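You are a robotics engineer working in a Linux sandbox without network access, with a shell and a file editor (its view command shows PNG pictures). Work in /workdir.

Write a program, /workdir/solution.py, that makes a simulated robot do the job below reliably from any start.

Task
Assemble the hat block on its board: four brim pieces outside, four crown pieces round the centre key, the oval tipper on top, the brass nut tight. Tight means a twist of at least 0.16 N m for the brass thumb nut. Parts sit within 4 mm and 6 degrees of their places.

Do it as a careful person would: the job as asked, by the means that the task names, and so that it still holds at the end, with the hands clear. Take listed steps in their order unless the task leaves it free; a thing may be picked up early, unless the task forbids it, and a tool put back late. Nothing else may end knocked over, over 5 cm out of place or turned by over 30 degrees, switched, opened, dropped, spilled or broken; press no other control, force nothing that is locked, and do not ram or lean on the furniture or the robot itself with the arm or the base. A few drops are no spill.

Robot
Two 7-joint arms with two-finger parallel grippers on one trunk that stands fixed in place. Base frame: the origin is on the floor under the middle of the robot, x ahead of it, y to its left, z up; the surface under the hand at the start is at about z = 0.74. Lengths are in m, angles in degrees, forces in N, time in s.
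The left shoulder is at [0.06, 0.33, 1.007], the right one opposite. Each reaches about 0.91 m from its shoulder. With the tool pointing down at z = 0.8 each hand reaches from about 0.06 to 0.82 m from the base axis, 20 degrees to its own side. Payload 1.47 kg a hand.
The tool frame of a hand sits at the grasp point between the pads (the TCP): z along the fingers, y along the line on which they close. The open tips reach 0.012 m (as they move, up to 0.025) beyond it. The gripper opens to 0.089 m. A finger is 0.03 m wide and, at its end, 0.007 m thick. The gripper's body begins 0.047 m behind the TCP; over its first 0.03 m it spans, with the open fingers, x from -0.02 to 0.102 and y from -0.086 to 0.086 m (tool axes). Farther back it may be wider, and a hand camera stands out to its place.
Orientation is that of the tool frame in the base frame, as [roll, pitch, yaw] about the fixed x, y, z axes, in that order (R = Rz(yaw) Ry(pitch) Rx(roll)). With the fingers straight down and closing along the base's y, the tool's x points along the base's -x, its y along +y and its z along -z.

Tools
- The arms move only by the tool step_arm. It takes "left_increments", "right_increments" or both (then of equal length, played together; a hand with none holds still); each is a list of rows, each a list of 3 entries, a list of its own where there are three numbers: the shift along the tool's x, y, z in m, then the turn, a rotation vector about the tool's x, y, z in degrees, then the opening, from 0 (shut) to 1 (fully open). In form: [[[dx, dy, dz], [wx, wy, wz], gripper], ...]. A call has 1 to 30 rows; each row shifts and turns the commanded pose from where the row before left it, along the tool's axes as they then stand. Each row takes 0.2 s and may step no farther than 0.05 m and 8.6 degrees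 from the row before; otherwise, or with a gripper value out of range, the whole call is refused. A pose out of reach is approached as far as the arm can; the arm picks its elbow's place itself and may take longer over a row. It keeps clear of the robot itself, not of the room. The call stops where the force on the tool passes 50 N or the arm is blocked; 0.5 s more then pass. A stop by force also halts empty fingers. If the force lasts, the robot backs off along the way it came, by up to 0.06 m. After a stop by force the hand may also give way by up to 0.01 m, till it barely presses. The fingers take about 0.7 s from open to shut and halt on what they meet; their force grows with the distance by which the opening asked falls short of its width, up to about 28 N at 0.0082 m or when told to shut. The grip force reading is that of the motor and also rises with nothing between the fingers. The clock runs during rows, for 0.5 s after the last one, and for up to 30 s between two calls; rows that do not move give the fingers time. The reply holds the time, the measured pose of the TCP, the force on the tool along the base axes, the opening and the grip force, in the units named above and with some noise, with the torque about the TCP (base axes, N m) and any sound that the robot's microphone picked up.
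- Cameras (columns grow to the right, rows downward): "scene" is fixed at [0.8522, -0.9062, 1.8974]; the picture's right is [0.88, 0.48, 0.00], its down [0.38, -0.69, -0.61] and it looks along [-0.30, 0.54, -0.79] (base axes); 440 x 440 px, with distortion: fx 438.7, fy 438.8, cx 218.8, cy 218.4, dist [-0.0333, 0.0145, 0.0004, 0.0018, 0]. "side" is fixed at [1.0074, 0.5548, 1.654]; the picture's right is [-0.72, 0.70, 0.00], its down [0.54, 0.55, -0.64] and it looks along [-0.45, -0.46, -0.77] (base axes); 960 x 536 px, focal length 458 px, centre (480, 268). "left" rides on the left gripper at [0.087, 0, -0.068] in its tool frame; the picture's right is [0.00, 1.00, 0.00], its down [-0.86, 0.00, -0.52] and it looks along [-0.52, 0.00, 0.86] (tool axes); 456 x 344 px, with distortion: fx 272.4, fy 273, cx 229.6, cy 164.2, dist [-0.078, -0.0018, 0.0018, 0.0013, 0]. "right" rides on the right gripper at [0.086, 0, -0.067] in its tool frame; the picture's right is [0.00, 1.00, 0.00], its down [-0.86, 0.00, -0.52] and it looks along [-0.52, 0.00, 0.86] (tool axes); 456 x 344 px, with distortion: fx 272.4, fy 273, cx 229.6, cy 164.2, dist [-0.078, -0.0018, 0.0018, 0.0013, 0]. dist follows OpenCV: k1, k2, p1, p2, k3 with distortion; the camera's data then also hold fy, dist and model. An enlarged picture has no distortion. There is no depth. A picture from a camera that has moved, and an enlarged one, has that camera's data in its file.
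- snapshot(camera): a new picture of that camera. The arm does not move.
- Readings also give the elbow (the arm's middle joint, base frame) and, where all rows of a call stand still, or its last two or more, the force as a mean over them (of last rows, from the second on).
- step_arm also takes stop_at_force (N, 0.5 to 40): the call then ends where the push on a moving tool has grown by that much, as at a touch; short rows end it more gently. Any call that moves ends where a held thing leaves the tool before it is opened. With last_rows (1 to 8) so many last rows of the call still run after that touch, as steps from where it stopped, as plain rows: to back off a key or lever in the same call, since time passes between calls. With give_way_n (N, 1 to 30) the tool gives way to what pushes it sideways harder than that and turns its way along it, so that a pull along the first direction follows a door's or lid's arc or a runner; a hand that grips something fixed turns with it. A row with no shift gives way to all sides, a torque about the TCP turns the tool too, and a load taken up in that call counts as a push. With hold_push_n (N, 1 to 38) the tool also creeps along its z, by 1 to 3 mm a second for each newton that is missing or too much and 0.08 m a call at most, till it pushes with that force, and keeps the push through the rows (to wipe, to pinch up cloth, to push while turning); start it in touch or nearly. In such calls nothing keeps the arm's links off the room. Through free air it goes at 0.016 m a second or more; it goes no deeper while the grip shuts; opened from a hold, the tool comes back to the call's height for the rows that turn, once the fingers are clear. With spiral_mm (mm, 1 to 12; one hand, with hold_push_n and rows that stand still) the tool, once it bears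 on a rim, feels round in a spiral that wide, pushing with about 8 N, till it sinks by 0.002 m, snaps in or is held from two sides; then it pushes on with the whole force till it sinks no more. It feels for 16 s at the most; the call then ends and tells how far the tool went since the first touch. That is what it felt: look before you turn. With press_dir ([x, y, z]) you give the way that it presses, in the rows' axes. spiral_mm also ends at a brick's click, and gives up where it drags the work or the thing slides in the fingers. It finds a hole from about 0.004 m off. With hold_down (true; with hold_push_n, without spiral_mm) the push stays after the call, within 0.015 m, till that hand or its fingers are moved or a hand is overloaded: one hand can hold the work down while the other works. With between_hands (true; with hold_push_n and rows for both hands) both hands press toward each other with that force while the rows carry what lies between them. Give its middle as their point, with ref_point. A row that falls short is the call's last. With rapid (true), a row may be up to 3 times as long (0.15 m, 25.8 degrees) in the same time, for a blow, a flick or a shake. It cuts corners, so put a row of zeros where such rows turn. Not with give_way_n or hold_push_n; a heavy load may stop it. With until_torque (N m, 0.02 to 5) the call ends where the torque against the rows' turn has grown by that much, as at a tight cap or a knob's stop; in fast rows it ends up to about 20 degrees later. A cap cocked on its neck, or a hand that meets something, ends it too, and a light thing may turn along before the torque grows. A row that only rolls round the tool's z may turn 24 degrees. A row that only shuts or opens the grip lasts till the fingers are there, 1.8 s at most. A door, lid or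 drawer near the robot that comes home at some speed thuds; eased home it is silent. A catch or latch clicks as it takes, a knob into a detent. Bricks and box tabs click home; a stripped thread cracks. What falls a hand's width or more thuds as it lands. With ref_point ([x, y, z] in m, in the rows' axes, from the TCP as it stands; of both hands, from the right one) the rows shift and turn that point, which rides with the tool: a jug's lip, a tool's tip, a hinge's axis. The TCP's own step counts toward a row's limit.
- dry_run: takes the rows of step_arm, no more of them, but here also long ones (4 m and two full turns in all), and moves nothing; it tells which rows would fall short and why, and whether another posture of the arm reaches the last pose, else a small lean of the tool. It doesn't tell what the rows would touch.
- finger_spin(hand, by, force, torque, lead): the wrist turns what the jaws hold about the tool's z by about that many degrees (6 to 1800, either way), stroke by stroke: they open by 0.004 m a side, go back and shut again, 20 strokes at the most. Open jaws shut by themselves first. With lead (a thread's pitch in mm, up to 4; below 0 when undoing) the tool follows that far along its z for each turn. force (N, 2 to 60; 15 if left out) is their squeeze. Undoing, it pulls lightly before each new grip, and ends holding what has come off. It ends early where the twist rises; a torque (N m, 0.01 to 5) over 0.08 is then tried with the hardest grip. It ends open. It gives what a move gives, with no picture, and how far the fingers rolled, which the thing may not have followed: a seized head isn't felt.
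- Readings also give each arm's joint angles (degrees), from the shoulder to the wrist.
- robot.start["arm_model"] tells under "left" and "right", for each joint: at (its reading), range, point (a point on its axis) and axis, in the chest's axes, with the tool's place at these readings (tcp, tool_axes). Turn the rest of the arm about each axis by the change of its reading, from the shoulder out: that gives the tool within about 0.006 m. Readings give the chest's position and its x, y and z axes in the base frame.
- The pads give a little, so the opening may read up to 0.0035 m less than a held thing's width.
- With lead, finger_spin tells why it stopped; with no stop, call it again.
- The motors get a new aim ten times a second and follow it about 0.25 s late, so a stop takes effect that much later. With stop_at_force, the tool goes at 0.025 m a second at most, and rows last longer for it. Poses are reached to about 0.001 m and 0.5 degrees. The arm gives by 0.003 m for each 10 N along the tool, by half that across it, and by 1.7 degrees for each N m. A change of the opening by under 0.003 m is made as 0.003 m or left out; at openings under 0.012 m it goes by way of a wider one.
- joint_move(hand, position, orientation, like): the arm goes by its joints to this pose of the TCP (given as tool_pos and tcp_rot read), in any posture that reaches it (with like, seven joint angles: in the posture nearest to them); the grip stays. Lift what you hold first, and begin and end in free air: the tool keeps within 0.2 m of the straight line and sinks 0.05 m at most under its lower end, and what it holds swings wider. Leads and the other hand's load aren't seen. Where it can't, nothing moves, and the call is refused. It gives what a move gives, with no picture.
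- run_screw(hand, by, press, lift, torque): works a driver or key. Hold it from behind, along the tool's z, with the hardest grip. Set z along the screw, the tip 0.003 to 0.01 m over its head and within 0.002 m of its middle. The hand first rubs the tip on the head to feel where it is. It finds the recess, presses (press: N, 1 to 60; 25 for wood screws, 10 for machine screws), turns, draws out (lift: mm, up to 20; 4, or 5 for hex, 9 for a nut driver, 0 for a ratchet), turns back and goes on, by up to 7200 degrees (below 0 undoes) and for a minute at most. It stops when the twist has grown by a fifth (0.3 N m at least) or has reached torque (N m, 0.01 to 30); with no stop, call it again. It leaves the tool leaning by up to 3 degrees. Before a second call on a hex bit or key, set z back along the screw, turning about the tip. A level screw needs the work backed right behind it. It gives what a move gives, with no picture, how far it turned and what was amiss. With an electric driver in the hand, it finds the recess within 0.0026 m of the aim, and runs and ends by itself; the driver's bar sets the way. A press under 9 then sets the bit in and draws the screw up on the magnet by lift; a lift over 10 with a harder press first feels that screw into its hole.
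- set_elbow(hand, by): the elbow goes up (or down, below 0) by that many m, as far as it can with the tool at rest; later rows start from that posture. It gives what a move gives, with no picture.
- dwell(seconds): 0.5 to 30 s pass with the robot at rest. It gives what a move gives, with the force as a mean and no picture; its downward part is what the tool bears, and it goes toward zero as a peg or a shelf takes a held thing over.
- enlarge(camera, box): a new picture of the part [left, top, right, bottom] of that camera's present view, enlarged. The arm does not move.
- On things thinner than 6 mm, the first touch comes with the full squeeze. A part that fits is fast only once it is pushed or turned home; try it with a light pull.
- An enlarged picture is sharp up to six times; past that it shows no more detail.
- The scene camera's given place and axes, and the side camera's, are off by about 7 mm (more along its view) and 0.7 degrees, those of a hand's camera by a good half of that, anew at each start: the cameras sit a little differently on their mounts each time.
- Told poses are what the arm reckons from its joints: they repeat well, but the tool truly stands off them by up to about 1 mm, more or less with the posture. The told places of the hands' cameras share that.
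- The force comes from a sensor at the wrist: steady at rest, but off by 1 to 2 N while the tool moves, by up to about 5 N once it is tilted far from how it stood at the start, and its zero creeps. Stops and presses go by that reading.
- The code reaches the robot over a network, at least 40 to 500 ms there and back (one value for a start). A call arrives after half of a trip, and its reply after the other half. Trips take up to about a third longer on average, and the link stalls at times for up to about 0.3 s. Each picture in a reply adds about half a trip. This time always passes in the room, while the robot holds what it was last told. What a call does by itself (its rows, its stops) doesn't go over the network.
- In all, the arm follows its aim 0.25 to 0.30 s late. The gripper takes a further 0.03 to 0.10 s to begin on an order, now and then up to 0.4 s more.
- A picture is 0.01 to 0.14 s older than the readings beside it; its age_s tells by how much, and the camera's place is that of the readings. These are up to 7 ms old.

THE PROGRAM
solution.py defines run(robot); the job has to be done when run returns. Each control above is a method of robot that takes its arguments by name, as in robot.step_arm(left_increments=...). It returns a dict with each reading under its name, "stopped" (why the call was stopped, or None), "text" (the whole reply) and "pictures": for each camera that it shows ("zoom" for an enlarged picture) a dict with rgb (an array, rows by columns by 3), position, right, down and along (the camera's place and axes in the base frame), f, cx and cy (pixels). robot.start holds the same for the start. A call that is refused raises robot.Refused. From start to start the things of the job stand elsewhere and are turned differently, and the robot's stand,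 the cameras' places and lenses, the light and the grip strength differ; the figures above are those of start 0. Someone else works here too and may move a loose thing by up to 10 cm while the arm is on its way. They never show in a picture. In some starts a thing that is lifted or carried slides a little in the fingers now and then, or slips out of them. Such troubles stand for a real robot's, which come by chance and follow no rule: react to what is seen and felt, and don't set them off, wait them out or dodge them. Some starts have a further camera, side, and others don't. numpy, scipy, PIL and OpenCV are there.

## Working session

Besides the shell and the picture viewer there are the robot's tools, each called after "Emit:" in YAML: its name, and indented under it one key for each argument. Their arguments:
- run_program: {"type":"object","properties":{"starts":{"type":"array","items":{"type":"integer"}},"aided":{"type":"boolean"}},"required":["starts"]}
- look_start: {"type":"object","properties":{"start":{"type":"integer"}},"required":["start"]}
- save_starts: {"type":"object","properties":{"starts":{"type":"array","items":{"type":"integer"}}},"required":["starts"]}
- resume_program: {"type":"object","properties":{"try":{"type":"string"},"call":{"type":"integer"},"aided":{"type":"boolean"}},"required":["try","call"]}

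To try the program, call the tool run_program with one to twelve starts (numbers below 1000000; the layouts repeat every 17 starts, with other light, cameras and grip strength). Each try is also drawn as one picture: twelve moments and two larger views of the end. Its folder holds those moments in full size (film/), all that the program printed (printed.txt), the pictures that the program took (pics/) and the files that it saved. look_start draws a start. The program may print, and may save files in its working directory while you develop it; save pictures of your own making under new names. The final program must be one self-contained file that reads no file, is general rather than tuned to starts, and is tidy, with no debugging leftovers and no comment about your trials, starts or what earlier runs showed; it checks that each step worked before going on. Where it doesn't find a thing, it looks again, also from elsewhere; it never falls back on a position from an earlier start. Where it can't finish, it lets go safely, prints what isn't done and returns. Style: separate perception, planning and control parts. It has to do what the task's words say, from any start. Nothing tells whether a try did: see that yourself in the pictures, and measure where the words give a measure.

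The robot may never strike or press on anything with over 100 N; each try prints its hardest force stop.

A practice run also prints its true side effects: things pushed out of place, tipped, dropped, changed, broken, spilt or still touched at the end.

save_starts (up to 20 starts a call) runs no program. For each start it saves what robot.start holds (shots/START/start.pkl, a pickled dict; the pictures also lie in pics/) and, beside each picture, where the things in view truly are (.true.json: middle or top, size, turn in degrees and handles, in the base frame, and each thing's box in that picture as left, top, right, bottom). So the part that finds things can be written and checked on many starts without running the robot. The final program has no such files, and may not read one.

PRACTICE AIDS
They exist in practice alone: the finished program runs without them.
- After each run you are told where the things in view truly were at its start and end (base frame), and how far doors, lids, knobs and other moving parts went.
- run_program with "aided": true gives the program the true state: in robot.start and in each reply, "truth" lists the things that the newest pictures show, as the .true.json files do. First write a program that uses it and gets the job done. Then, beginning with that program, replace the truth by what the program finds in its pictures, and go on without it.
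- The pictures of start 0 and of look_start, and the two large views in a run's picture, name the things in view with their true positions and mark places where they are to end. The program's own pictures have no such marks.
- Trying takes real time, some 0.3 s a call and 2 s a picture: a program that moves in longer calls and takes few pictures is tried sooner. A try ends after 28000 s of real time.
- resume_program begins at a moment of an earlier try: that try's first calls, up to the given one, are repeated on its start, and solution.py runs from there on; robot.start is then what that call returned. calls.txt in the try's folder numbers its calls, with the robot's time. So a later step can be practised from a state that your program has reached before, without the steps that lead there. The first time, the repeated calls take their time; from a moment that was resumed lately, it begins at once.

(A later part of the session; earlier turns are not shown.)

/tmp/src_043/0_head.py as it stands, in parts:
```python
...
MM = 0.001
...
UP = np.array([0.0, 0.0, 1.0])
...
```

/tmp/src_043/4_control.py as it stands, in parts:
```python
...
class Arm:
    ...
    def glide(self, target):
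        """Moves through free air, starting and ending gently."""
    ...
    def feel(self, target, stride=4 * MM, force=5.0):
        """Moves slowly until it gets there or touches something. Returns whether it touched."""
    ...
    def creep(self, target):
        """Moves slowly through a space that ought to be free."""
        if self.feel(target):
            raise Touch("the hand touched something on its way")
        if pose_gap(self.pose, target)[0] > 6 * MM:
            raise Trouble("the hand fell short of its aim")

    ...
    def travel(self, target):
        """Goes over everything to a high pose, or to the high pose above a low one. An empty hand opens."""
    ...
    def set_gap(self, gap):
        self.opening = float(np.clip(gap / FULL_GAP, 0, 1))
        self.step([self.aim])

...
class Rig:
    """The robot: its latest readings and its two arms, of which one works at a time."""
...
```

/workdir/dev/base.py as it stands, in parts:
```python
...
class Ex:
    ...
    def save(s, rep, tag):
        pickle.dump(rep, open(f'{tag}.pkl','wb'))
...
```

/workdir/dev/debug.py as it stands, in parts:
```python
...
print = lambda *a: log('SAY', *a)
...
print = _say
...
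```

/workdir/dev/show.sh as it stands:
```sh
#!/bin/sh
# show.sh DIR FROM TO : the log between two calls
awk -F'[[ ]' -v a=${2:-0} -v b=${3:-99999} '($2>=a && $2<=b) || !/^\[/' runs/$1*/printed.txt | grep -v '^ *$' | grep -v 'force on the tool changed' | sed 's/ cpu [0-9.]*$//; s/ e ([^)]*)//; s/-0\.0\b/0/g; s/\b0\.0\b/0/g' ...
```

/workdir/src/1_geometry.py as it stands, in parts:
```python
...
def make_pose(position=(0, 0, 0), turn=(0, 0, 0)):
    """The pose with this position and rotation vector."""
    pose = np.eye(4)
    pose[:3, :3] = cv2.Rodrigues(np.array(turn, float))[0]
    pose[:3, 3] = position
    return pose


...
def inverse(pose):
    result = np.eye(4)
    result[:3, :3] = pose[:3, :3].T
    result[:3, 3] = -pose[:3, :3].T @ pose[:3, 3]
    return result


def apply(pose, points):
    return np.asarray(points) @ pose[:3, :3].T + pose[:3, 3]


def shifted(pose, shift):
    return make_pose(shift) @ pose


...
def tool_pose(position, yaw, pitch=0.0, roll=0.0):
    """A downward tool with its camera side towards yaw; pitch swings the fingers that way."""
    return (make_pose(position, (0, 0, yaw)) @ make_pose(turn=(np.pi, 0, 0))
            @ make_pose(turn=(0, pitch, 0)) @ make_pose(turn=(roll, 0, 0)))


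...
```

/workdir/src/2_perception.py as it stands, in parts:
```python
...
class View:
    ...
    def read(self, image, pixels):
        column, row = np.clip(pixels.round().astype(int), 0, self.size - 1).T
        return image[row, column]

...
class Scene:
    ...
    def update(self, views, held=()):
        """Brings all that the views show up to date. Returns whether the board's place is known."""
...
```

```bash
cd /workdir && W=420 dev/show.sh 049_start126 225 425 | grep -vE "square|gap |loose" | sed 's/TRUE board.*sbp([^)]*)//' | cut -c1-300; cat runs/0[2-4]*/printed.txt | grep "PLAN long crown" | grep seat | sed 's/.* p\(.*\) o.*/\1/' | sort | uniq -c
```

```text
[225 388]   held 0.89 (-0.1 0.6 0.3|0 0.4 0)
[225 388]   asm True 0.80 [437.1  54.3 740.4] 87.07 (-0.3 0.3 0|0 0 0.4) (-0.3 -0.6 0|0 0 0.1) (-0.3 -0.3 0|0 0 0)
[228 397]   feel  (0.6 0.8 0.9|0.2 0 -0.1) [-0.2  0.4 -1.7] 
[230 397]   held 0.91 (-1.0 0.6 0.5|0 0.6 0)
[230 397]   asm True 0.86 [437.1  53.8 740.8] 87.06 (-0.4 0.3 0|0 0 0.3) (-0.3 -0.6 0|0 0 0.1) (-0.3 -0.3 0|0 0 0)
[231 399]   feel  (-0.4 -0.2 -0.5|0.2 0 -0.1) [ 0.   0.4 -1.6] 
[232 401]   feel  (-0.2 0.3 -0.7|0.2 0 -0.1) [-0.1  0.4 -1.5] 
[233 404]   feel TOUCH (0 0.1 1.9|0.3 0 -0.1) [0.  0.1 0. ] [28.0, 15.0, 13.7, 120.5, -5.2, 45.1, -42.0]
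[234 404]   held 0.87 (-0.9 0.7 0.5|0 0.4 0)
[235 406]   feel  (0.1 0.5 0|0.3 -0.1 0.1) [ 0.5  2.2 -1.1] 
[237 410]   feel  (-0.7 0.1 0.4|-0.4 -0.1 0.1) [ 0.   0.4 -0.1] 
[245 414]   asm True 0.88 [436.9  52.2 741.4] 86.83 (-0.2 -0.6 0|0 0 0.1) (-0.3 -0.3 0|0 0 0) (0.7 0.7 0|0 -0.1 0.4)
[245 414] INSP 0.94 0.92 0.91 0.94 0.86  scp(0.3 0.4 -0.3|0 t0)
[245 414] PLAN short crown piece right at [ 0.449 -0.195] c0.0 p0 r0 g(-4,0) o77 seat[0.44 0.11]
[252 428]   feel  (0 -0.7 0.5|-0.5 0.1 0.5) [-0.3  0.5  0.1] 
[254 430]   feel  (-0.1 0.4 -0.5|-0.5 0.1 0.4) [-0.3  0.3  0. ] 
[255 432]   feel  (-0.2 0.3 -0.2|-0.5 0.1 0.4) [-0.1  0.3  0. ] 
[261 446]   held 0.95 (0.1 0.7 1.1|0 -0.7 0)
[261 446]   asm True 0.75 [436.9  54.6 740.6] 86.83 (-0.2 -0.6 0|0 0 0.1) (-0.3 -0.3 0|0 0 0.1) (0.7 0.7 0|0 -0.1 0.4)
[264 455]   feel  (0.3 -0.8 0.6|-0.3 0 0.4) [-0.1  0.6 -1.6] 
[265 455]   held 0.95 (0 0.6 1.4|0 -0.8 0)
[265 455]   asm True 0.84 [436.9  54.  740.6] 86.85 (-0.2 -0.6 0|0 0 0.1) (-0.3 -0.1 0|0 0 0.2) (0.7 0.7 0|0 -0.1 0.4)
[266 456]   feel  (0.2 -0.1 0|-0.4 0 0.3) [-0.2  0.4 -1.7] 
[271 464]   feel  (-0.5 -0.7 -1.2|-0.4 0 0.4) [-0.4  0.4 -1.7] 
[272 467]   feel  (0.2 -0.5 0.8|-0.4 0 0.4) [-0.1  0.5 -1.7] 
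[273 467]   held 0.96 (-0.1 0.7 0.3|0 -0.6 0)
[274 469]   feel TOUCH (-0.2 -2.0 0.2|-0.5 -0.1 0.4) [-0.1 -0.8 -0.5] [34.9, 30.1, 17.0, 98.8, -10.5, 52.3, -31.2]
[276 473]   feel  (0.2 -0.6 0.3|0.4 0.4 0) [-0.1  0.4  0. ] 
[284 478]   asm True 0.87 [437.2  52.3 741.5] 86.81 (-0.4 -0.2 0|0 0 0.2) (0.7 0.7 0|0 -0.1 0.5) (0.3 0.4| 0.4)
[284 478] INSP 0.94 0.91 0.91 0.91 0.85 0.85  scp(1.3 0.4 -0.3|0 t0) scp(0.3 0.4 -0.3|0 t0)
[284 478] PLAN long crown piece right at [ 0.618 -0.186] c0.3 p0 r0 g(14,3) o75 seat[0.39 0.06]
[291 491]   feel  (-0.1 0.4 -0.4|-0.4 0.1 0) [-0.2  0.4  0. ] 
[293 492]   feel  (0.1 -0.6 -0.4|-0.4 0.1 0.1) [-0.3  0.  -0.3] 
[294 495]   feel  (0 -1.0 -0.5|-0.4 0.1 0.1) [-0.3  0.4  0. ] 
[299 506]   held 0.94 (-1.3 0 -0.7|0.8 -0.3 -0.2)
[299 506]   asm True 0.75 [436.8  54.7 740.6] 86.80 (-0.4 -0.2 0|0 0 0.2) (0.7 0.7 0|0 -0.1 0.5) (0.4 0.3| 0.4)
[302 515]   feel TOUCH (-0.5 -0.1 20.4|-0.1 0 0.1) [-0.5  0.3 -3.4] [30.9, 13.6, 23.2, 117.1, -11.1, 48.7, -26.1]
[302 515] SAY The long crown piece touched something on its way down; lifting it again.
[302 515]   TRUTH lcp[0.376, 0.058, 0.861] y87.0 t3
[305 518]   held 0.94 (-1.7 -0.1 -0.6|0.7 0 -0.2)
[305 518]   asm True 0.74 [436.5  54.5 740.5] 86.80 (-0.4 -0.2 0|0 0 0.2) (0.7 0.7 0|0 -0.1 0.5) (0.4 0.3| 0.4)
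[308 528]   feel  (-0.3 -0.6 0|-0.4 0.1 0.1) [-0.4  0.3 -3.1] 
[309 528]   held 0.80 (-1.8 -0.2 -0.5|0.8 0.1 -0.2)
[309 528]   asm True 0.83 [436.3  54.1 740.2] 86.80 (-0.2 -0.2 0|0 0 0.2) (0.7 0.7 0|0 -0.1 0.5) (0.2 0.3| 0.4)
[310 530]   feel  (-0.3 -0.2 0.3|-0.3 0.1 0.2) [ 0.   0.5 -3.2] 
[315 538]   feel  (-0.1 -0.2 0.8|0 0.1 -0.1) [-0.3  0.3 -3.1] 
[316 539]   feel  (-1.2 0.2 0.5|0.1 -0.1 0) [-1.1  0.5 -1.8] 
[317 540]   feel  (-0.5 0.3 1.4|0.1 -0.2 0.1) [-2.6  0.5  1.2] 
[318 542]   feel TOUCH (-0.2 -0.4 13.6|0.2 -0.2 0.2) [-1.4 -0.7 -1.8] [31.1, 17.7, 22.4, 119.0, -14.5, 43.2, -23.7]
[319 542]   held 0.90 (-1.9 -0.3 -0.3|0.7 0 -0.1)
[320 559]   spin ['right_tool_pos: [0.3784, 0.0715, 0.8392]', 'right_tcp_rot: [175.7, 0.1, 86.1]', 'right_wrist_force: [0, 1.0, 3.1]', 'right_ft_torque: [0.05, -0.25, 0.01]', 'right_finger_gap: 0.0513', 'right_finger_force: 25.0', 'the right tool went since the first touch: [-0.0014, -0.0017, -0.000
[321 560]   feel  (-0.5 0.5 0|0.2 -0.1 -0.6) [0.  0.8 3.3] 
[321 560]   WIGGLE False [0.  0.8 3.3]
[322 560]   held 0.91 (-2.0 0.1 -0.7|0.7 0.4 -0.6)
[322 560] SAY The long crown piece did not go in; trying again.
[322 560]   TRUTH scp[0.441, 0.112, 0.812] y92.0 t2 lcp[0.377, 0.056, 0.821] y87.0 t4
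[324 561]   held 0.87 (-1.8 -0.2 -0.1|0.8 0.7 -0.4)
[324 561]   asm True 0.77 [436.4  54.1 740.3] 86.79 (-0.1 -0.3 0|0 0 0.2) (0.8 0.6 0|0 -0.1 0.5) (0.2 0.3| 0.4)
[325 563]   feel  (0.3 0.9 0.1|0.1 0.1 -0.2) [-0.2  0.2 -3.3] 
[328 568]   feel  (0.2 0.3 0.3|0.1 -0.1 0) [-0.3  0.4 -3.3] 
[329 570]   feel  (0.1 -0.2 0.2|0.1 -0.2 0) [-0.5  0.2 -2.6] 
[330 570]   feel  (0.5 -0.2 1.1|0.1 -0.3 0) [-0.6  0.1 -1.2] 
[331 572]   feel TOUCH (0.6 -0.2 13.2|0.1 -0.3 -0.1) [-0.9 -0.4 -1.4] [31.2, 18.1, 22.5, 118.2, -15.2, 44.2, -22.8]
[332 572]   held 0.92 (-1.7 -0.3 -0.1|0.5 0.8 -0.5)
[333 589]   spin ['right_tool_pos: [0.3807, 0.0746, 0.8395]', 'right_tcp_rot: [175.5, 0.4, 85.3]', 'right_wrist_force: [0.1, -0.7, 3.9]', 'right_ft_torque: [0.07, -0.25, -0.05]', 'right_finger_gap: 0.0508', 'right_finger_force: 23.6', 'the right tool went since the first touch: [0.0001, 0.002, -0.00
[334 590]   feel  (-0.3 -0.5 0.3|0.2 0 0.3) [-0.8 -2.9  6.3] 
[334 590]   WIGGLE False [-0.8 -2.9  6.3]
[335 590]   held 0.90 (-3.0 -1.2 2.2|-0.8 -0.8 -3.3)
[335 590] SAY The long crown piece did not go in; trying again.
[335 590]   TRUTH scp[0.443, 0.114, 0.81] y89.0 t1 lcp[0.379, 0.056, 0.818] y89.0 t5
[337 592]   held 0.90 (-3.4 -0.9 2.2|-1.0 -0.5 -3.2)
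[337 592]   asm True 0.73 [436.5  54.1 740.4] 86.78 (-0.1 -0.3 0|0 0 0.3) (0.8 0.6 0|0 -0.1 0.5) (0.1 0.3| 0.4)
[338 593]   feel  (0.4 -0.1 -0.4|-0.1 0 0) [-0.3  0.2 -3.3] 
[339 596]   feel  (0.6 -0.1 -0.1|-0.1 0 0.1) [-0.3  0.3 -3.1] 
[340 597]   feel  (0.3 -0.2 0.1|-0.1 0 0.1) [-0.3  0.3 -3.1] 
[341 598]   feel  (-1.1 -0.1 1.0|-0.1 0 0.1) [-0.3  0.2 -3.3] 
[342 599]   feel TOUCH (-0.8 0.4 12.1|-0.2 -0.1 0.1) [-0.6  0.  -2.6] [30.1, 18.6, 23.2, 117.4, -12.5, 44.6, -22.7]
[343 599]   held 0.93 (-3.5 -1.0 2.9|-1.2 0.3 -2.9)
[344 617]   spin ['right_tool_pos: [0.3762, 0.0779, 0.8403]', 'right_tcp_rot: [177.6, -0.9, 82.8]', 'right_wrist_force: [0, 0.8, 3.5]', 'right_ft_torque: [0.08, -0.27, 0.02]', 'right_finger_gap: 0.0505', 'right_finger_force: 23.2', 'the right tool went since the first touch: [-0.0049, 0.0016, -0.000
[345 618]   feel  (-0.3 0 0.3|-0.1 -0.1 -0.3) [0.1 0.9 3.3] 
[345 618]   WIGGLE False [0.1 0.9 3.3]
[346 618]   held 0.91 (-3.6 -1.1 2.5|-0.8 -0.7 -3.3)
[346 618] SAY The long crown piece did not go in; trying again.
[346 618]   TRUTH scp[0.442, 0.114, 0.811] y86.0 t3 lcp[0.373, 0.06, 0.819] y86.0 t3
[348 619]   held 0.91 (-3.8 -1.1 3.5|-0.8 -0.2 -2.9)
[348 619]   asm True 0.77 [436.6  54.  740. ] 86.80 (-0.1 -0.2 0|0 0 0.3) (0.8 0.6 0|0 -0.1 0.5) (0.1 0.4| 0.4)
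[349 620]   feel  (-0.1 -0.7 -0.9|-0.2 0.6 -0.6) [-0.4  0.2 -3.4] 
[352 626]   feel  (-0.5 -0.1 -0.2|0 -0.2 0.1) [-0.2  0.5 -3.3] 
[353 627]   feel  (0.3 0.2 -0.5|0 -0.2 0.1) [-0.6  0.3 -3.3] 
[354 628]   feel  (-0.8 0.4 0.5|0 -0.2 0.1) [-0.5  0.3 -3.3] 
[355 630]   feel TOUCH (0 0.6 10.9|-0.1 -0.3 0.1) [-0.5 -0.1 -2.3] [29.9, 18.6, 23.4, 117.4, -13.1, 44.7, -22.6]
[356 630]   held 0.92 (-3.8 -1.0 3.4|-0.9 0.1 -2.6)
[357 638]   stopped step_arm stopped in row 1 (right hand): the force on the tool passed its limit at 50 N (the readings are from after the stop); the commanded pose is now the me
[357 638]   spin ['right_tool_pos: [0.3782, 0.0788, 0.8406]', 'right_tcp_rot: [177.3, -0.3, 83.7]', 'right_wrist_force: [-1.2, 0.3, -0.8]', 'right_ft_torque: [0.09, -0.12, 0.01]', 'right_finger_gap: 0.0505', 'right_finger_force: 22.9', 'the right tool went since the first touch: [-0.0032, 0.004, 0.0
[358 639]   feel  (0.5 -0.6 0.4|-0.2 0.1 -0.5) [-0.6  0.5 -2.4] 
[358 639]   WIGGLE False [-0.6  0.5 -2.4]
[359 639]   held 0.92 (-3.9 -1.1 3.8|-0.6 -0.4 -2.7)
[359 639] SAY The long crown piece did not go in; trying again.
[359 639]   TRUTH lcp[0.376, 0.06, 0.819] y86.0 t3
[361 641]   held 0.91 (-3.9 -1.1 3.9|-0.8 -0.2 -2.6)
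[361 641]   asm True 0.75 [436.5  54.1 740.3] 86.81 (-0.1 -0.1 0|0 0 0.3) (0.8 0.6 0|0 -0.1 0.5) (0.1 0.4| 0.4)
[362 642]   feel  (0.2 -0.4 -0.2|-0.1 0 -0.2) [-0.4  0.2 -3.2] 
[367 650]   feel  (0.1 0 0.3|0 0.2 -0.4) [-0.5  0.2 -3.3] 
[368 651]   feel  (0.1 0 -0.2|0.1 0.2 -0.4) [-0.8  0.3 -3.1] 
[369 652]   feel  (0.4 0.1 0.7|0.1 0.2 -0.5) [-0.5  0.4 -3.3] 
[370 654]   feel TOUCH (0.1 -0.1 10.3|0.1 0.1 -0.5) [-0.7  0.2 -2.6] [29.7, 18.6, 23.6, 117.3, -12.7, 44.8, -22.7]
[371 654]   held 0.93 (-4.0 -1.4 3.5|-0.7 -0.2 -2.7)
[372 671]   spin ['right_tool_pos: [0.379, 0.0755, 0.8407]', 'right_tcp_rot: [177.5, -0.6, 82.9]', 'right_wrist_force: [0.1, 1.1, 4.2]', 'right_ft_torque: [0.08, -0.23, 0]', 'right_finger_gap: 0.0505', 'right_finger_force: 23.1', 'the right tool went since the first touch: [-0.0024, 0.0002, 0]', 'st
[373 672]   feel  (-0.5 0.2 0.1|-0.1 -0.2 0.7) [0.1 1.2 4.1] 
[373 672]   WIGGLE False [0.1 1.2 4.1]
[374 672]   held 0.89 (-3.9 -1.2 4.5|-0.7 -0.2 -2.3)
[374 672] SAY The long crown piece did not go in; trying again.
[374 672]   TRUTH scp[0.444, 0.112, 0.811] y86.0 t2 lcp[0.376, 0.058, 0.819] y87.0 t3
[376 673]   held 0.93 (-3.8 -1.3 4.1|-0.7 0 -2.4)
[376 673]   asm True 0.71 [436.7  54.2 740.2] 86.81 (0 0 0|0 0 0.3) (0.8 0.6 0|0 -0.1 0.5) (0.1 0.4| 0.4)
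[377 675]   feel  (0.6 0.4 0.6|0 0 0) [-0.2  0.3 -3.5] 
[378 678]   feel  (0.2 0.9 0.1|0 0 0) [-0.3  0.3 -3.3] 
[379 679]   feel  (-0.4 0.2 0.1|0 0 0) [-0.5  0.4 -3.4] 
[380 680]   feel  (-0.1 0 -0.1|0 0 0) [-0.3  0.4 -3.2] 
[381 681]   feel TOUCH (-0.2 0 10.1|0.3 -0.4 -0.1) [-0.5 -0.2 -2.5] [29.5, 18.7, 23.8, 117.4, -13.5, 44.4, -22.7]
[382 681]   held 0.93 (-3.7 -1.2 4.1|-0.7 0 -2.5)
[383 688]   stopped step_arm stopped in row 1 (right hand): the force on the tool passed its limit at 50 N (the readings are from after the stop); the commanded pose is now the me
[383 688]   spin ['right_tool_pos: [0.3847, 0.0754, 0.8404]', 'right_tcp_rot: [177.3, -0.3, 83.6]', 'right_wrist_force: [-1.6, -1.4, 0.7]', 'right_ft_torque: [0.05, -0.17, -0.09]', 'right_finger_gap: 0.0505', 'right_finger_force: 23.4', 'the right tool went since the first touch: [0.0017, -0.0001, 0
[384 689]   feel  (0.4 0.4 0|0.1 -0.1 0) [-0.1  0.3 -3.3] 
[384 689]   WIGGLE False [-0.1  0.3 -3.3]
[385 689]   held 0.91 (-4.0 -1.2 3.3|-0.5 -0.4 -2.6)
[385 689] SAY The long crown piece did not go in; trying again.
[385 689]   TRUTH lcp[0.382, 0.058, 0.818] y87.0 t3
[387 691]   held 0.92 (-3.9 -1.0 3.6|-0.5 -0.2 -2.7)
[387 691]   asm True 0.76 [436.7  54.1 740.2] 86.81 (0 0 0|0 0 0.3) (0.8 0.6 0|0 -0.1 0.5) (0 0.4| 0.4)
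[387 691] SAY Looking again, because the long crown piece would not go into its seat.
[387 691]   TRUTH lcp[0.377, 0.057, 0.839] y87.0 t3
[389 693]   held 0.89 (-4.0 -1.1 3.6|-0.6 0 -2.8)
[391 698]   held 0.97 (-3.7 -1.0 3.4|-0.8 0.1 -2.5)
[394 708]   feel  (1.0 0.4 1.0|0.1 0 0.3) [-0.5  0.4 -3.3] 
[395 711]   feel  (-0.8 -0.4 -0.2|0.1 0 0.3) [-0.4  0.4 -3.6] 
[396 713]   feel TOUCH (-0.3 -0.6 23.6|0.1 0 0.3) [-0.5  0.4 -2.6] [6.4, 11.4, 5.0, 130.6, -0.2, 38.2, -0.9]
[398 717]   feel  (0 0.6 1.3|0 0 0) [-0.2  0.3 -0.3] 
[414 737]   asm True 0.55 [437.5  54.2 738.4] 86.86 (0.1 0.1 0|0 0 0.3) (0.7 0.7 0|0 -0.1 0.5) (-0.1 0.5| 0.4)
[414 737] UPDATE True 5 missing []
[421 742]   asm True 0.78 [437.   52.5 741.4] 86.80 (-0.2 0.3 0|0 0 0.2) (0.2 0.7 0|0 -0.1 0.4) (-0.1 0.5| 0.4)
[421 742] SAY The short crown piece does not sit well.
[421 742]   TRUTH 
[421 742] SAY The short crown piece does not sit well.
[421 742]   TRUTH 
[421 742] INSP 0.94 0.93 0.91 0.92  scp(-4.2 -8.9 -0.3|2 t0) scp(0.1 4.3 -0.3|1 t0)
[421 742] PLAN short crown piece right at [ 0.438 -0.011] c0.0 p0 r0 g(-4,-0) o77 seat[ 0.43 -0.01]
     48 0 r0 g(-14,3)
     46 0 r0 g(14,3)
      2 22 r-0 g(1,3)
```

```bash
cd /workdir && cat > dev/t15.py <<'EOF'
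import sys, pickle, glob, numpy as np
sys.path.insert(0,'/workdir')
exec(''.join(open(f).read() for f in sorted(glob.glob('/workdir/src/*.py'))))
rows=[]
for pre in sys.argv[1:]:
  for r in sorted(glob.glob(f'/workdir/runs/{pre}*')):
    try: V=pickle.load(open(r+'/views.pkl','rb'))
    except Exception: continue
    for n,hand,pose,gap,load,off,tint,vs,truth,things,name in (v for v in V if len(v)==11):
        if name!='long crown piece' or load is None: continue
        B=[p for s,p,m in things if s=='board']
        if not B: continue
        B=B[0]; P=inverse(B)@pose@load
        if np.hypot(*P[:2,3])>0.06 or P[2,3]>0.036: continue
        top=apply(inverse(pose)@B,np.array([0,0,.154]))*1e3
        print(r[-12:],n,'h %.1f'%(P[2,3]*1e3-20.3),'spindle in tool',top.round(1),'gap %.1f'%(gap*1e3), 'STUCK' if P[2,3]*1e3-20.3>5 else '')
EOF
export OMP_NUM_THREADS=1; python3 dev/t15.py 021 023 042 049 | awk '{print}' | cut -c1-110
```

```text
/021_start12 369 h 1.6 spindle in tool [-11.5 -61.8 -61.6] gap 52.4 
/021_start12 432 h 1.3 spindle in tool [-12.3  61.  -62.7] gap 51.7 
s/021_start3 290 h 1.0 spindle in tool [-13.5 -62.3 -61.9] gap 52.4 
s/021_start3 328 h 1.6 spindle in tool [-14.8  60.9 -62. ] gap 51.3 
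s/021_start4 312 h 1.2 spindle in tool [-14.5 -60.7 -60.6] gap 52.5 
s/021_start4 351 h 0.9 spindle in tool [-14.5 -61.8 -60.9] gap 52.5 
s/021_start7 315 h 0.1 spindle in tool [-13.3  61.3 -49. ] gap 51.2 
s/021_start7 328 h 0.2 spindle in tool [-10.1  59.3 -57.4] gap 51.2 
s/021_start7 365 h 7.4 spindle in tool [-14.  -61.6 -56.1] gap 52.5 STUCK
s/021_start7 376 h 7.0 spindle in tool [-12.9 -62.2 -56. ] gap 52.5 STUCK
s/021_start7 384 h 6.2 spindle in tool [-12.6 -61.5 -56.9] gap 52.5 STUCK
s/021_start7 391 h 7.0 spindle in tool [-14.5 -61.8 -56.1] gap 52.5 STUCK
s/021_start7 402 h 7.1 spindle in tool [-12.  -62.7 -55.9] gap 52.5 STUCK
s/021_start7 409 h 5.9 spindle in tool [-13.3 -61.3 -57.4] gap 52.5 STUCK
s/021_start7 491 h 6.4 spindle in tool [ 14.1 -61.5 -56. ] gap 51.2 STUCK
s/021_start7 500 h 8.2 spindle in tool [ 13.5 -62.6 -54.1] gap 51.2 STUCK
s/021_start7 510 h 1.8 spindle in tool [ 14.6 -63.3 -59.9] gap 51.2 
s/021_start9 387 h 7.1 spindle in tool [-15.1 -59.8 -56.7] gap 52.3 STUCK
s/021_start9 394 h 5.7 spindle in tool [-14.6 -59.8 -57.5] gap 52.3 STUCK
s/021_start9 403 h 1.1 spindle in tool [-13.5 -60.5 -62.1] gap 52.3 
s/021_start9 441 h 1.7 spindle in tool [-14.2 -61.2 -61.5] gap 52.3 
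s/023_start1 309 h 1.8 spindle in tool [-14.6  61.1 -61.3] gap 51.2 
s/023_start1 360 h 1.2 spindle in tool [-14.4 -60.  -62.3] gap 52.5 
/023_start10 332 h 1.2 spindle in tool [-14.2 -61.6 -61.4] gap 52.4 
/023_start10 372 h 2.0 spindle in tool [-14.  -60.  -62.7] gap 52.4 
/023_start11 337 h 2.2 spindle in tool [ 13.9  61.7 -60.8] gap 52.4 
/023_start11 385 h 1.6 spindle in tool [ 11.6 -61.6 -61.6] gap 51.7 
/023_start13 342 h 1.4 spindle in tool [-15.  -60.8 -62.2] gap 52.5 
/023_start15 384 h -0.4 spindle in tool [ -9.8  59.3 -61.6] gap 51.2 
/023_start15 435 h 1.7 spindle in tool [-13.2  61.6 -62. ] gap 51.2 
s/023_start2 306 h 1.2 spindle in tool [-14.5 -60.4 -62. ] gap 52.3 
s/023_start2 347 h 0.8 spindle in tool [-14.9  60.9 -62. ] gap 51.5 
s/023_start5 312 h 1.4 spindle in tool [-14.9 -61.4 -62. ] gap 52.5 
s/023_start5 358 h 1.6 spindle in tool [-14.5  57.1 -61.3] gap 51.2 
s/023_start8 315 h 1.5 spindle in tool [-13.6 -60.  -61.6] gap 52.5 
s/023_start8 356 h 1.5 spindle in tool [ 23.3 -61.4 -52.7] gap 51.6 
042_start113 359 h 1.5 spindle in tool [-14.2  61.3 -61.6] gap 51.2 
042_start113 401 h 1.8 spindle in tool [ 11.8 -60.3 -62.3] gap 51.7 
042_start114 311 h 1.4 spindle in tool [-14.2 -61.1 -62.2] gap 52.4 
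042_start114 352 h 2.0 spindle in tool [-13.   61.6 -62.3] gap 51.3 
042_start115 350 h 0.9 spindle in tool [-14.3 -61.5 -62.8] gap 52.4 
042_start115 440 h 1.9 spindle in tool [-12.1  58.3 -60.9] gap 51.3 
042_start116 427 h 1.3 spindle in tool [-15.4  60.6 -61.9] gap 51.1 
042_start116 537 h 1.8 spindle in tool [-14.1 -61.5 -61.4] gap 52.5 
042_start117 349 h 0.2 spindle in tool [-13.8  60.2 -62.4] gap 51.3 
042_start117 389 h 2.9 spindle in tool [-13.   62.  -60.7] gap 51.3 
042_start118 524 h 1.3 spindle in tool [-14.1  62.  -62.2] gap 51.2 
042_start118 565 h 1.8 spindle in tool [-14.9  60.5 -61.5] gap 51.2 
042_start119 421 h 1.2 spindle in tool [-14.6  60.4 -62.1] gap 51.1 
042_start119 462 h 1.7 spindle in tool [-11.9  61.7 -62. ] gap 51.4 
042_start120 484 h 0.6 spindle in tool [-14.1  59.3 -62.3] gap 51.7 
042_start120 522 h 2.1 spindle in tool [-14.5 -61.3 -61.9] gap 52.4 
042_start121 617 h 1.3 spindle in tool [-18.  -57.9 -58.8] gap 51.2 
042_start121 655 h 1.3 spindle in tool [-14.4  60.1 -61.7] gap 51.2 
049_start122 306 h 1.1 spindle in tool [-14.3 -59.7 -62.6] gap 52.3 
049_start122 347 h 0.9 spindle in tool [-15.4  60.6 -62. ] gap 51.1 
049_start123 337 h 1.2 spindle in tool [-14.9 -60.7 -62.3] gap 52.4 
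049_start123 374 h 1.7 spindle in tool [-13.7  59.4 -62.1] gap 51.6 
049_start124 315 h 11.7 spindle in tool [-14.  -58.6 -51.5] gap 52.5 STUCK
049_start124 318 h 11.5 spindle in tool [-12.1 -59.6 -51.5] gap 52.5 STUCK
049_start124 330 h 10.9 spindle in tool [-14.3 -59.9 -51.2] gap 52.5 STUCK
049_start124 333 h 11.2 spindle in tool [-11.9 -58.3 -51.2] gap 52.5 STUCK
049_start124 344 h 10.9 spindle in tool [-13.4 -59.4 -51.7] gap 52.5 STUCK
049_start124 346 h 10.5 spindle in tool [-12.9 -59.7 -52.1] gap 52.5 STUCK
049_start124 349 h 5.0 spindle in tool [-12.  -59.  -57.7] gap 52.5 STUCK
049_start124 357 h 8.5 spindle in tool [-13.6 -61.5 -53.3] gap 52.5 STUCK
049_start124 360 h 0.9 spindle in tool [-10.8 -59.1 -61. ] gap 52.5 
049_start125 400 h 1.7 spindle in tool [-13.5  61.4 -61.6] gap 51.1 
049_start125 439 h 5.5 spindle in tool [-12.4 -59.1 -58.8] gap 52.4 STUCK
049_start125 442 h 0.8 spindle in tool [-12.  -56.1 -64.2] gap 52.4 
049_start126 319 h 12.2 spindle in tool [-15.   61.3 -50.4] gap 51.3 STUCK
049_start126 322 h 11.8 spindle in tool [-13.4  63.1 -50.6] gap 51.3 STUCK
049_start126 332 h 11.8 spindle in tool [-15.2  60.9 -50.3] gap 51.3 STUCK
049_start126 335 h 11.8 spindle in tool [-16.9  60.7 -50.2] gap 50.5 STUCK
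049_start126 343 h 10.7 spindle in tool [-14.9  60.1 -51.4] gap 50.5 STUCK
049_start126 346 h 10.3 spindle in tool [-16.8  64.9 -51.6] gap 50.5 STUCK
049_start126 356 h 9.5 spindle in tool [-14.3  59.5 -51. ] gap 50.5 STUCK
049_start126 359 h 9.8 spindle in tool [-17.4  62.1 -50.6] gap 50.5 STUCK
049_start126 371 h 8.9 spindle in tool [-14.   59.5 -51.4] gap 50.5 STUCK
049_start126 374 h 8.9 spindle in tool [-15.7  61.7 -51.1] gap 50.5 STUCK
049_start126 382 h 8.6 spindle in tool [-14.7  58.7 -50.9] gap 50.5 STUCK
049_start126 385 h 8.3 spindle in tool [-15.8  56.  -51.3] gap 50.5 STUCK
049_start126 562 h 1.7 spindle in tool [-15.4  60.8 -62. ] gap 51.3 
049_start126 722 h 2.2 spindle in tool [ 13.6 -60.5 -61.9] gap 51.6 
049_start127 346 h 1.4 spindle in tool [-14.9 -60.2 -61.8] gap 52.4 
049_start127 414 h 2.6 spindle in tool [-12.6 -60.  -62. ] gap 52.4 
```

```bash
cd /workdir && cat > solution.py <<'EOF'
import numpy as np
def run(robot):
    def show(tag, r):
        print(tag, r['right_tool_pos'], r['right_tcp_rot'], r['right_wrist_force'], r['right_ft_torque'], r['stopped'])
    op = 0.0
    show('start', robot.dwell(seconds=1))
    for i in range(8):
        r = robot.step_arm(right_increments=[[[0,0,0.0008],[0,0,0],op],[[0,0,0],[0,0,0],op]])
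        show(i, robot.dwell(seconds=0.6))
    r = robot.snapshot(camera='right')
    print([ (t['name'], t['centre'], t.get('tilt'), t.get('yaw')) for t in r['truth'] if 'crown' in t['name'] or 'board' in t['name']])
    for cam in ('scene','side'):
        try:
            r = robot.snapshot(camera=cam); p = r['pictures'][cam]
            d = np.array([0.49,0.115,0.87]) - p['position']
            u = p['cx'] + p['f']*d@p['right']/(d@p['along']); v = p['cy'] + p['f']*d@p['down']/(d@p['along'])
            robot.enlarge(camera=cam, box=[int(u-40),int(v-35),int(u+40),int(v+35)])
        except Exception as e: print(e)
EOF
grep -n "" runs/049_start124/calls.txt | sed -n 308,316p | cut -c1-200
```

```text
308:308 584.2 s step_arm
309:309 585.7 s step_arm
310:310 587.1 s step_arm
311:311 590.2 s step_arm
312:312 591.7 s step_arm
313:313 592.7 s step_arm
314:314 594.2 s step_arm
315:315 594.5 s snapshot
316:316 612.3 s step_arm
```

Emit:
resume_program:
  try: "049_start124"
  call: 312
  aided: true

```text
start 124: the program ran to its end; ended at 618 s after 22 calls; force stops 0; side effects: hat end1 is still touched; hat side1 is still touched; picture: runs/050_start124/film.png
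truly, at the start (base frame, m): block board middle [0.476, 0.145, 0.817], turned -3.0 degrees; long brim piece middle [0.358, 0.454, 0.751], turned -88.0 degrees; long brim piece middle [0.492, 0.469, 0.751], turned -102.0 degrees; short brim piece middle [0.695, 0.345, 0.751], turned 90.0 degrees; short brim piece middle [0.804, 0.545, 0.751], turned 5.0 degrees; short crown piece middle [0.44, -0.073, 0.79], turned -109.0 degrees; short crown piece middle [0.466, -0.169, 0.79], turned -29.0 degrees; long crown piece middle [0.619, -0.177, 0.79], turned -28.0 degrees; long crown piece middle [0.614, -0.333, 0.79], turned 151.0 degrees; centre key block middle [0.388, -0.342, 0.798], turned 158.0 degrees; oval tipper middle [0.316, -0.101, 0.75], turned -95.0 degrees; brass thumb nut middle [0.403, -0.263, 0.75], turned -170.0 degrees; blocked hat middle [0.81, 0.15, 0.792], turned -90.0 degrees
truly, at the end (base frame, m): block board middle [0.476, 0.145, 0.817], turned -3.0 degrees; long brim piece middle [0.481, 0.238, 0.771], turned -3.0 degrees; long brim piece middle [0.472, 0.052, 0.771], turned 178.0 degrees; short brim piece middle [0.595, 0.139, 0.771], turned -3.0 degrees; short brim piece middle [0.356, 0.151, 0.771], turned 177.0 degrees; short crown piece middle [0.412, 0.15, 0.81], turned 177.0 degrees; short crown piece middle [0.538, 0.145, 0.81], turned -7.0 degrees; long crown piece middle [0.619, -0.177, 0.79], turned -28.0 degrees; long crown piece middle [0.474, 0.089, 0.821], turned 177.0 degrees; centre key block middle [0.388, -0.342, 0.798], turned 158.0 degrees; oval tipper middle [0.316, -0.101, 0.75], turned -95.0 degrees; brass thumb nut middle [0.403, -0.263, 0.75], turned -170.0 degrees; blocked hat middle [0.81, 0.15, 0.792],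 turned -90.0 degrees
start [0.4882, 0.0869, 0.8406] [-177.3, -0.1, -2.9] [-0.4, 0.4, -3.4] [-0.15, -0.05, 0.01] None
0 [0.4879, 0.0877, 0.8405] [-177.2, -0.2, -3.0] [0.6, -0.8, -0.9] [-0.13, -0.11, -0.03] None
1 [0.488, 0.0877, 0.8404] [-177.1, -0.1, -2.9] [0.1, 0.5, -0.4] [-0.1, -0.07, 0.01] None
2 [0.4883, 0.0877, 0.8403] [-177.0, -0.3, -2.9] [0.3, 0.1, 2.1] [-0.01, -0.06, 0.05] None
3 [0.4883, 0.0877, 0.8403] [-176.9, -0.3, -2.8] [-0.8, -0.7, 3.9] [-0.02, -0.11, 0.01] None
4 [0.4884, 0.0878, 0.8401] [-176.7, -0.5, -2.8] [-2.1, -2.5, 5.9] [0.22, -0.17, 0.03] None
5 [0.4884, 0.0879, 0.84] [-176.6, -0.5, -2.9] [-0.9, -1.1, 5.1] [0.08, -0.12, 0.08] None
6 [0.4884, 0.0879, 0.84] [-176.6, -0.6, -2.9] [-0.1, 0.0, 5.6] [0.09, -0.17, 0.07] None
7 [0.4886, 0.0878, 0.8401] [-176.4, -0.7, -2.9] [-0.5, -0.6, 7.3] [0.13, -0.13, 0.1] None
[('block board', [0.476, 0.145, 0.817], 0, -3.0), ('short crown piece', [0.412, 0.15, 0.81], 0, 177.0), ('short crown piece', [0.538, 0.145, 0.81], 0, -7.0), ('long crown piece', [0.619, -0.177, 0.79], 0, -28.0), ('long crown piece', [0.474, 0.089, 0.821], 4, 177.0)]
```

```bash
cd /workdir && ls runs/050_start124/pics runs/050_start124/film; python3 -c "
from PIL import Image; import glob
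fs=sorted(glob.glob('runs/050_start124/pics/*.png'))
ims=[Image.open(f).convert('RGB') for f in fs if 'zoom' in f or 'right' in f][-3:]
print([i.size for i in ims])
ims=[i.resize((int(i.width*560/i.height),560)) for i in ims]
o=Image.new('RGB',(sum(i.width for i in ims),560)); x=0
for i in ims: o.paste(i,(x,0)); x+=i.width
o.save('/tmp/v.png')"
```

```text
runs/050_start124/film:
00_0s.png
01_22s.png
02_54s.png
03_78s.png
04_117s.png
05_152s.png
06_207s.png
07_263s.png
08_327s.png
09_410s.png
10_539s.png
11_618s.png

runs/050_start124/pics:
376_right.json
376_right.png
377_scene.json
377_scene.png
378_zoom.json
378_zoom.png
379_side.json
379_side.png
380_zoom.json
380_zoom.png
[(456, 344), (440, 440), (960, 536)]
```

View /tmp/v.png

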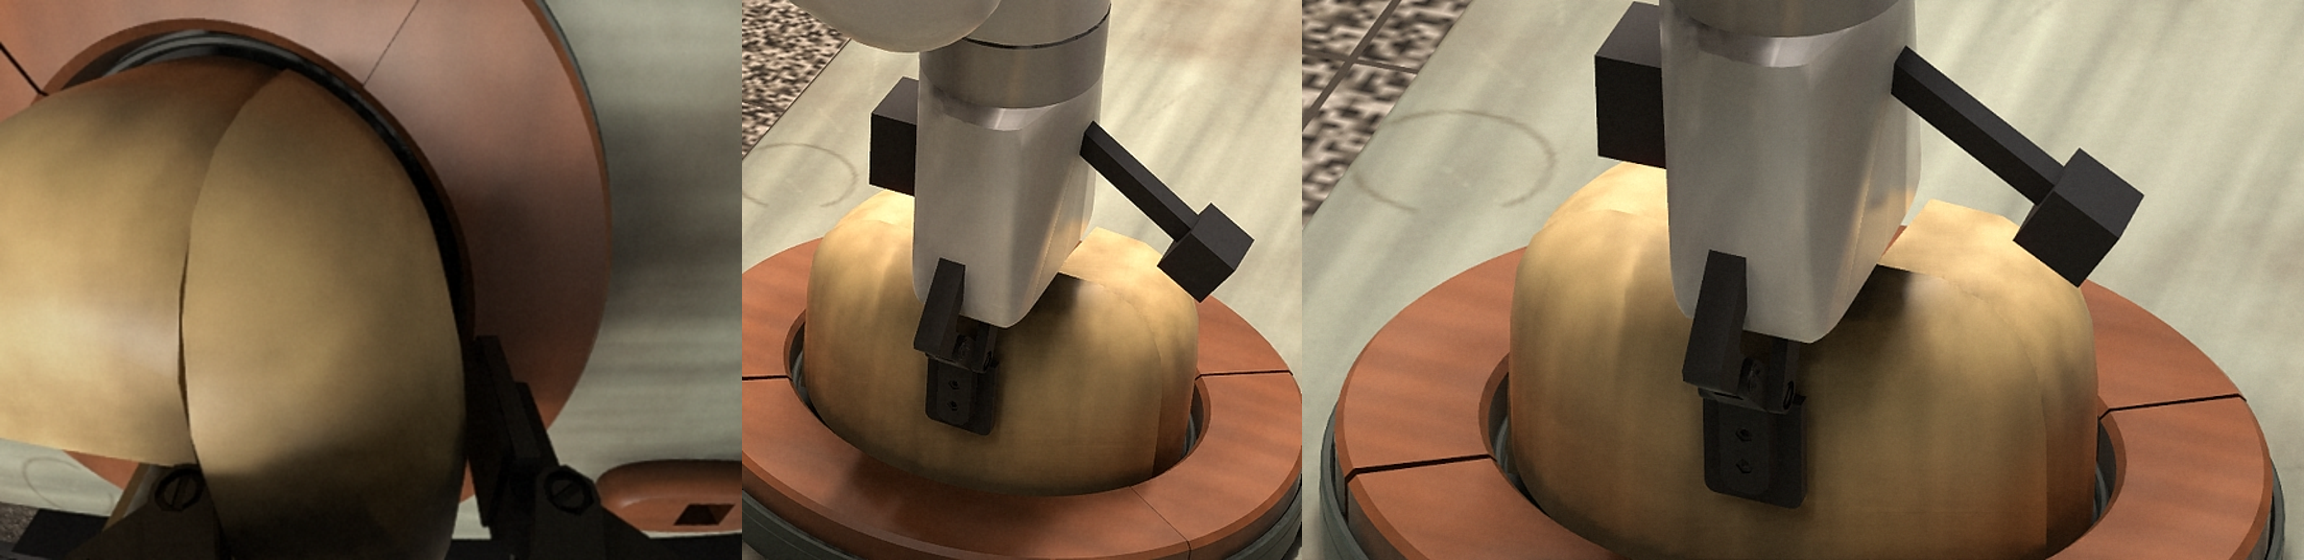

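```bash
cd /workdir && cat src/*.py > solution.py && cat >> solution.py <<'EOF'

def run(robot):
    rig = Rig(robot); arm = rig.arms['right']
    S = np.array([0.476, 0.145, 0.894])
    base = tool_pose(S, 0.0)
    def at(x, y, z): return base @ make_pose(-np.array([x, y, z]) * MM)
    arm.travel(at(0, 0, 60)); arm.glide(at(0, 0, 60)); arm.set_gap(0.0535)
    print('gap', arm.gap)
    for y, z in ((30, 5), (39, -18), (39, -24), (39, -33), (44, -33), (57, -63), (60, -63), (63, -63), (-60, -63), (-39, -33)):
        res = []
        for s in (1, -1):
            far = 26 if abs(y) < 50 else 20
            arm.glide(at(s * far, y, 40)); arm.creep(at(s * far, y, z))
            t = arm.feel(at(s * 4, y, z), 0.5 * MM, 1.5)
            r = robot.dwell(seconds=0.5); rig.readings.update(r)
            res.append((t, (apply(inverse(arm.pose), S) * 1e3).round(1), r['right_wrist_force']))
            arm.glide(at(s * far, y, z)); arm.glide(at(s * far, y, 40))
        print(y, z, 'half %.1f' % ((res[0][1][0] - res[1][1][0]) / 2 - 4), res)
EOF
grep -m3 PLAN runs/049_start124/printed.txt
```

```text
[51 102] PLAN long brim piece left at [0.493 0.467] c0.0 p0 r0 g(0,11) o73 seat[0.47 0.04] cpu 0.6
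[90 176] PLAN long brim piece left at [0.359 0.452] c0.0 p0 r0 g(0,11) o73 seat[0.48 0.24] cpu 0.0
[126 243] PLAN short brim piece left at [0.696 0.342] c0.0 p0 r0 g(7,0) o73 seat[0.6  0.14] cpu 0.2
```

Emit:
resume_program:
  try: "049_start124"
  call: 1
  aided: true

```text
start 124: the program ran to its end; ended at 334 s after 132 calls; force stops 0; side effects: none; picture: runs/051_start124/film.png
truly, at the start (base frame, m): block board middle [0.476, 0.145, 0.817], turned -3.0 degrees; long brim piece middle [0.358, 0.454, 0.751], turned -88.0 degrees; long brim piece middle [0.492, 0.469, 0.751], turned -102.0 degrees; short brim piece middle [0.695, 0.345, 0.751], turned 90.0 degrees; short brim piece middle [0.804, 0.545, 0.751], turned 5.0 degrees; short crown piece middle [0.44, -0.073, 0.79], turned -109.0 degrees; short crown piece middle [0.466, -0.169, 0.79], turned -29.0 degrees; long crown piece middle [0.619, -0.177, 0.79], turned -28.0 degrees; long crown piece middle [0.614, -0.333, 0.79], turned 151.0 degrees; centre key block middle [0.388, -0.342, 0.798], turned 158.0 degrees; oval tipper middle [0.316, -0.101, 0.75], turned -95.0 degrees; brass thumb nut middle [0.403, -0.263, 0.75], turned -170.0 degrees; blocked hat middle [0.81, 0.15, 0.792], turned -90.0 degrees
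truly, at the end (base frame, m): block board middle [0.476, 0.145, 0.817], turned -3.0 degrees; long brim piece middle [0.358, 0.454, 0.751], turned -88.0 degrees; long brim piece middle [0.492, 0.469, 0.751], turned -102.0 degrees; short brim piece middle [0.695, 0.345, 0.751], turned 90.0 degrees; short brim piece middle [0.804, 0.545, 0.751], turned 5.0 degrees; short crown piece middle [0.44, -0.073, 0.79], turned -109.0 degrees; short crown piece middle [0.466, -0.169, 0.79], turned -29.0 degrees; long crown piece middle [0.619, -0.177, 0.79], turned -28.0 degrees; long crown piece middle [0.614, -0.333, 0.79], turned 151.0 degrees; centre key block middle [0.388, -0.342, 0.798], turned 158.0 degrees; oval tipper middle [0.316, -0.101, 0.75], turned -95.0 degrees; brass thumb nut middle [0.403, -0.263, 0.75], turned -170.0 degrees; blocked hat middle [0.81, 0.15, 0.792], turned -90.0 degrees
gap 0.0528
30 5 half 14.8 [(True, array([19.2, 29.7,  4.7]), [0.1, 0.0, -0.6]), (True, array([-18.4,  29.9,   3.8]), [-0.1, 0.4, -0.2])]
39 -18 half 11.6 [(True, array([ 17.1,  38.2, -18.3]), [-0.1, 0.2, -0.1]), (True, array([-14.1,  39.7, -17.6]), [0.1, 0.2, 2.0])]
39 -24 half 13.4 [(True, array([ 17.7,  39.2, -23.9]), [-0.1, 0.5, 0.0]), (True, array([-17. ,  39.1, -24.8]), [-0.2, 0.2, 0.2])]
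39 -33 half 13.6 [(True, array([ 18.1,  39.2, -34.5]), [-0.5, 0.1, -0.2]), (True, array([-17. ,  39.1, -32.3]), [-0.1, 0.5, -0.3])]
44 -33 half 13.3 [(True, array([ 17.4,  44.2, -33.3]), [-0.7, 0.0, 0.0]), (True, array([-17.2,  43.3, -32.8]), [-0.3, 0.5, -0.3])]
57 -63 half 9.8 [(True, array([ 14.2,  56.9, -61.9]), [-0.2, -0.1, -0.2]), (True, array([-13.5,  57.2, -63.7]), [0.2, 0.6, -0.2])]
60 -63 half 7.6 [(True, array([ 11.9,  60.8, -62. ]), [0.0, 0.2, -0.1]), (True, array([-11.3,  60.3, -64.7]), [0.0, 0.7, -0.4])]
63 -63 half 5.9 [(True, array([ 10.2,  62.8, -64. ]), [-0.1, 0.3, 0.2]), (True, array([ -9.7,  62.9, -63. ]), [0.2, 0.4, 0.1])]
-60 -63 half 7.3 [(True, array([ 11.8, -59.8, -63.2]), [-0.5, -0.5, -0.1]), (True, array([-10.8, -60.2, -63.6]), [1.1, -1.6, 0.3])]
-39 -33 half 13.4 [(True, array([ 17.7, -39. , -32. ]), [-0.7, 0.2, 0.2]), (True, array([-17.1, -39.5, -33.3]), [0.6, 0.5, 0.0])]
```

```bash
cd /workdir && cat src/*.py > solution.py && cat >> solution.py <<'EOF'

def run(robot):
    rig = Rig(robot); arm = rig.arms['right']; arm.opening = 0
    def show(tag):
        r = robot.snapshot(camera='right')
        print(tag, arm.pose[:3,3], rig.readings['right_wrist_force'], [(t['centre'], t.get('tilt'), t.get('yaw')) for t in r['truth'] if 'crown' in t['name'] and t['centre'][1] > 0])
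    show('start')
    for i in range(4):
        arm.feel(shifted(arm.aim, -4 * MM * UP), 1.5 * MM, 4); show(i)
    for i in range(3):
        arm.feel(shifted(arm.aim, np.array([0, 1, 0]) * MM), 1.5 * MM, 4); show(i)
EOF
```

```text
(no output)
```

Emit:
resume_program:
  try: "049_start124"
  call: 310
  aided: true

```text
start 124: the program ran to its end; ended at 600 s after 15 calls; force stops 0; side effects: hat end1 is still touched; hat side1 is still touched; picture: runs/052_start124/film.png
truly, at the start (base frame, m): block board middle [0.476, 0.145, 0.817], turned -3.0 degrees; long brim piece middle [0.358, 0.454, 0.751], turned -88.0 degrees; long brim piece middle [0.492, 0.469, 0.751], turned -102.0 degrees; short brim piece middle [0.695, 0.345, 0.751], turned 90.0 degrees; short brim piece middle [0.804, 0.545, 0.751], turned 5.0 degrees; short crown piece middle [0.44, -0.073, 0.79], turned -109.0 degrees; short crown piece middle [0.466, -0.169, 0.79], turned -29.0 degrees; long crown piece middle [0.619, -0.177, 0.79], turned -28.0 degrees; long crown piece middle [0.614, -0.333, 0.79], turned 151.0 degrees; centre key block middle [0.388, -0.342, 0.798], turned 158.0 degrees; oval tipper middle [0.316, -0.101, 0.75], turned -95.0 degrees; brass thumb nut middle [0.403, -0.263, 0.75], turned -170.0 degrees; blocked hat middle [0.81, 0.15, 0.792], turned -90.0 degrees
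truly, at the end (base frame, m): block board middle [0.476, 0.145, 0.817], turned -3.0 degrees; long brim piece middle [0.481, 0.238, 0.771], turned -3.0 degrees; long brim piece middle [0.472, 0.052, 0.771], turned 178.0 degrees; short brim piece middle [0.595, 0.139, 0.771], turned -3.0 degrees; short brim piece middle [0.356, 0.151, 0.771], turned 177.0 degrees; short crown piece middle [0.411, 0.148, 0.81], turned 177.0 degrees; short crown piece middle [0.538, 0.143, 0.81], turned -7.0 degrees; long crown piece middle [0.619, -0.177, 0.79], turned -28.0 degrees; long crown piece middle [0.473, 0.088, 0.823], turned 177.0 degrees; centre key block middle [0.388, -0.342, 0.798], turned 158.0 degrees; oval tipper middle [0.316, -0.101, 0.75], turned -95.0 degrees; brass thumb nut middle [0.403, -0.263, 0.75], turned -170.0 degrees; blocked hat middle [0.81, 0.15, 0.792], turned -90.0 degrees
start [0.4883 0.0839 0.8568] [0.4, 0.7, -3.4] [([0.411, 0.148, 0.81], 0, 177.0), ([0.539, 0.142, 0.81], 0, -5.0), ([0.473, 0.085, 0.839], 3, 177.0)]
0 [0.4876 0.0837 0.853 ] [0.2, 0.4, -3.5] [([0.411, 0.148, 0.81], 0, 177.0), ([0.539, 0.142, 0.81], 0, -5.0), ([0.473, 0.085, 0.835], 3, 177.0)]
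1 [0.4879 0.0837 0.8492] [0.0, 0.4, -3.6] [([0.411, 0.148, 0.81], 0, 177.0), ([0.539, 0.142, 0.81], 0, -5.0), ([0.473, 0.085, 0.831], 3, 177.0)]
2 [0.488  0.0836 0.8451] [0.3, 0.6, -3.8] [([0.411, 0.148, 0.81], 0, 177.0), ([0.539, 0.142, 0.81], 0, -5.0), ([0.473, 0.085, 0.827], 3, 177.0)]
3 [0.4881 0.0839 0.8415] [0.1, 0.6, -3.4] [([0.411, 0.148, 0.81], 0, 177.0), ([0.539, 0.142, 0.81], 0, -5.0), ([0.473, 0.085, 0.823], 3, 177.0)]
0 [0.4881 0.0844 0.8418] [0.3, 0.4, -3.1] [([0.411, 0.148, 0.81], 0, 177.0), ([0.539, 0.142, 0.81], 0, -5.0), ([0.473, 0.086, 0.824], 3, 177.0)]
1 [0.4884 0.086  0.8418] [0.0, -0.3, -3.3] [([0.411, 0.148, 0.81], 0, 177.0), ([0.538, 0.143, 0.81], 0, -6.0), ([0.473, 0.087, 0.823], 3, 177.0)]
2 [0.4879 0.0864 0.8416] [0.3, -0.3, -3.3] [([0.411, 0.148, 0.81], 0, 177.0), ([0.538, 0.143, 0.81], 0, -7.0), ([0.473, 0.088, 0.823], 3, 177.0)]
```

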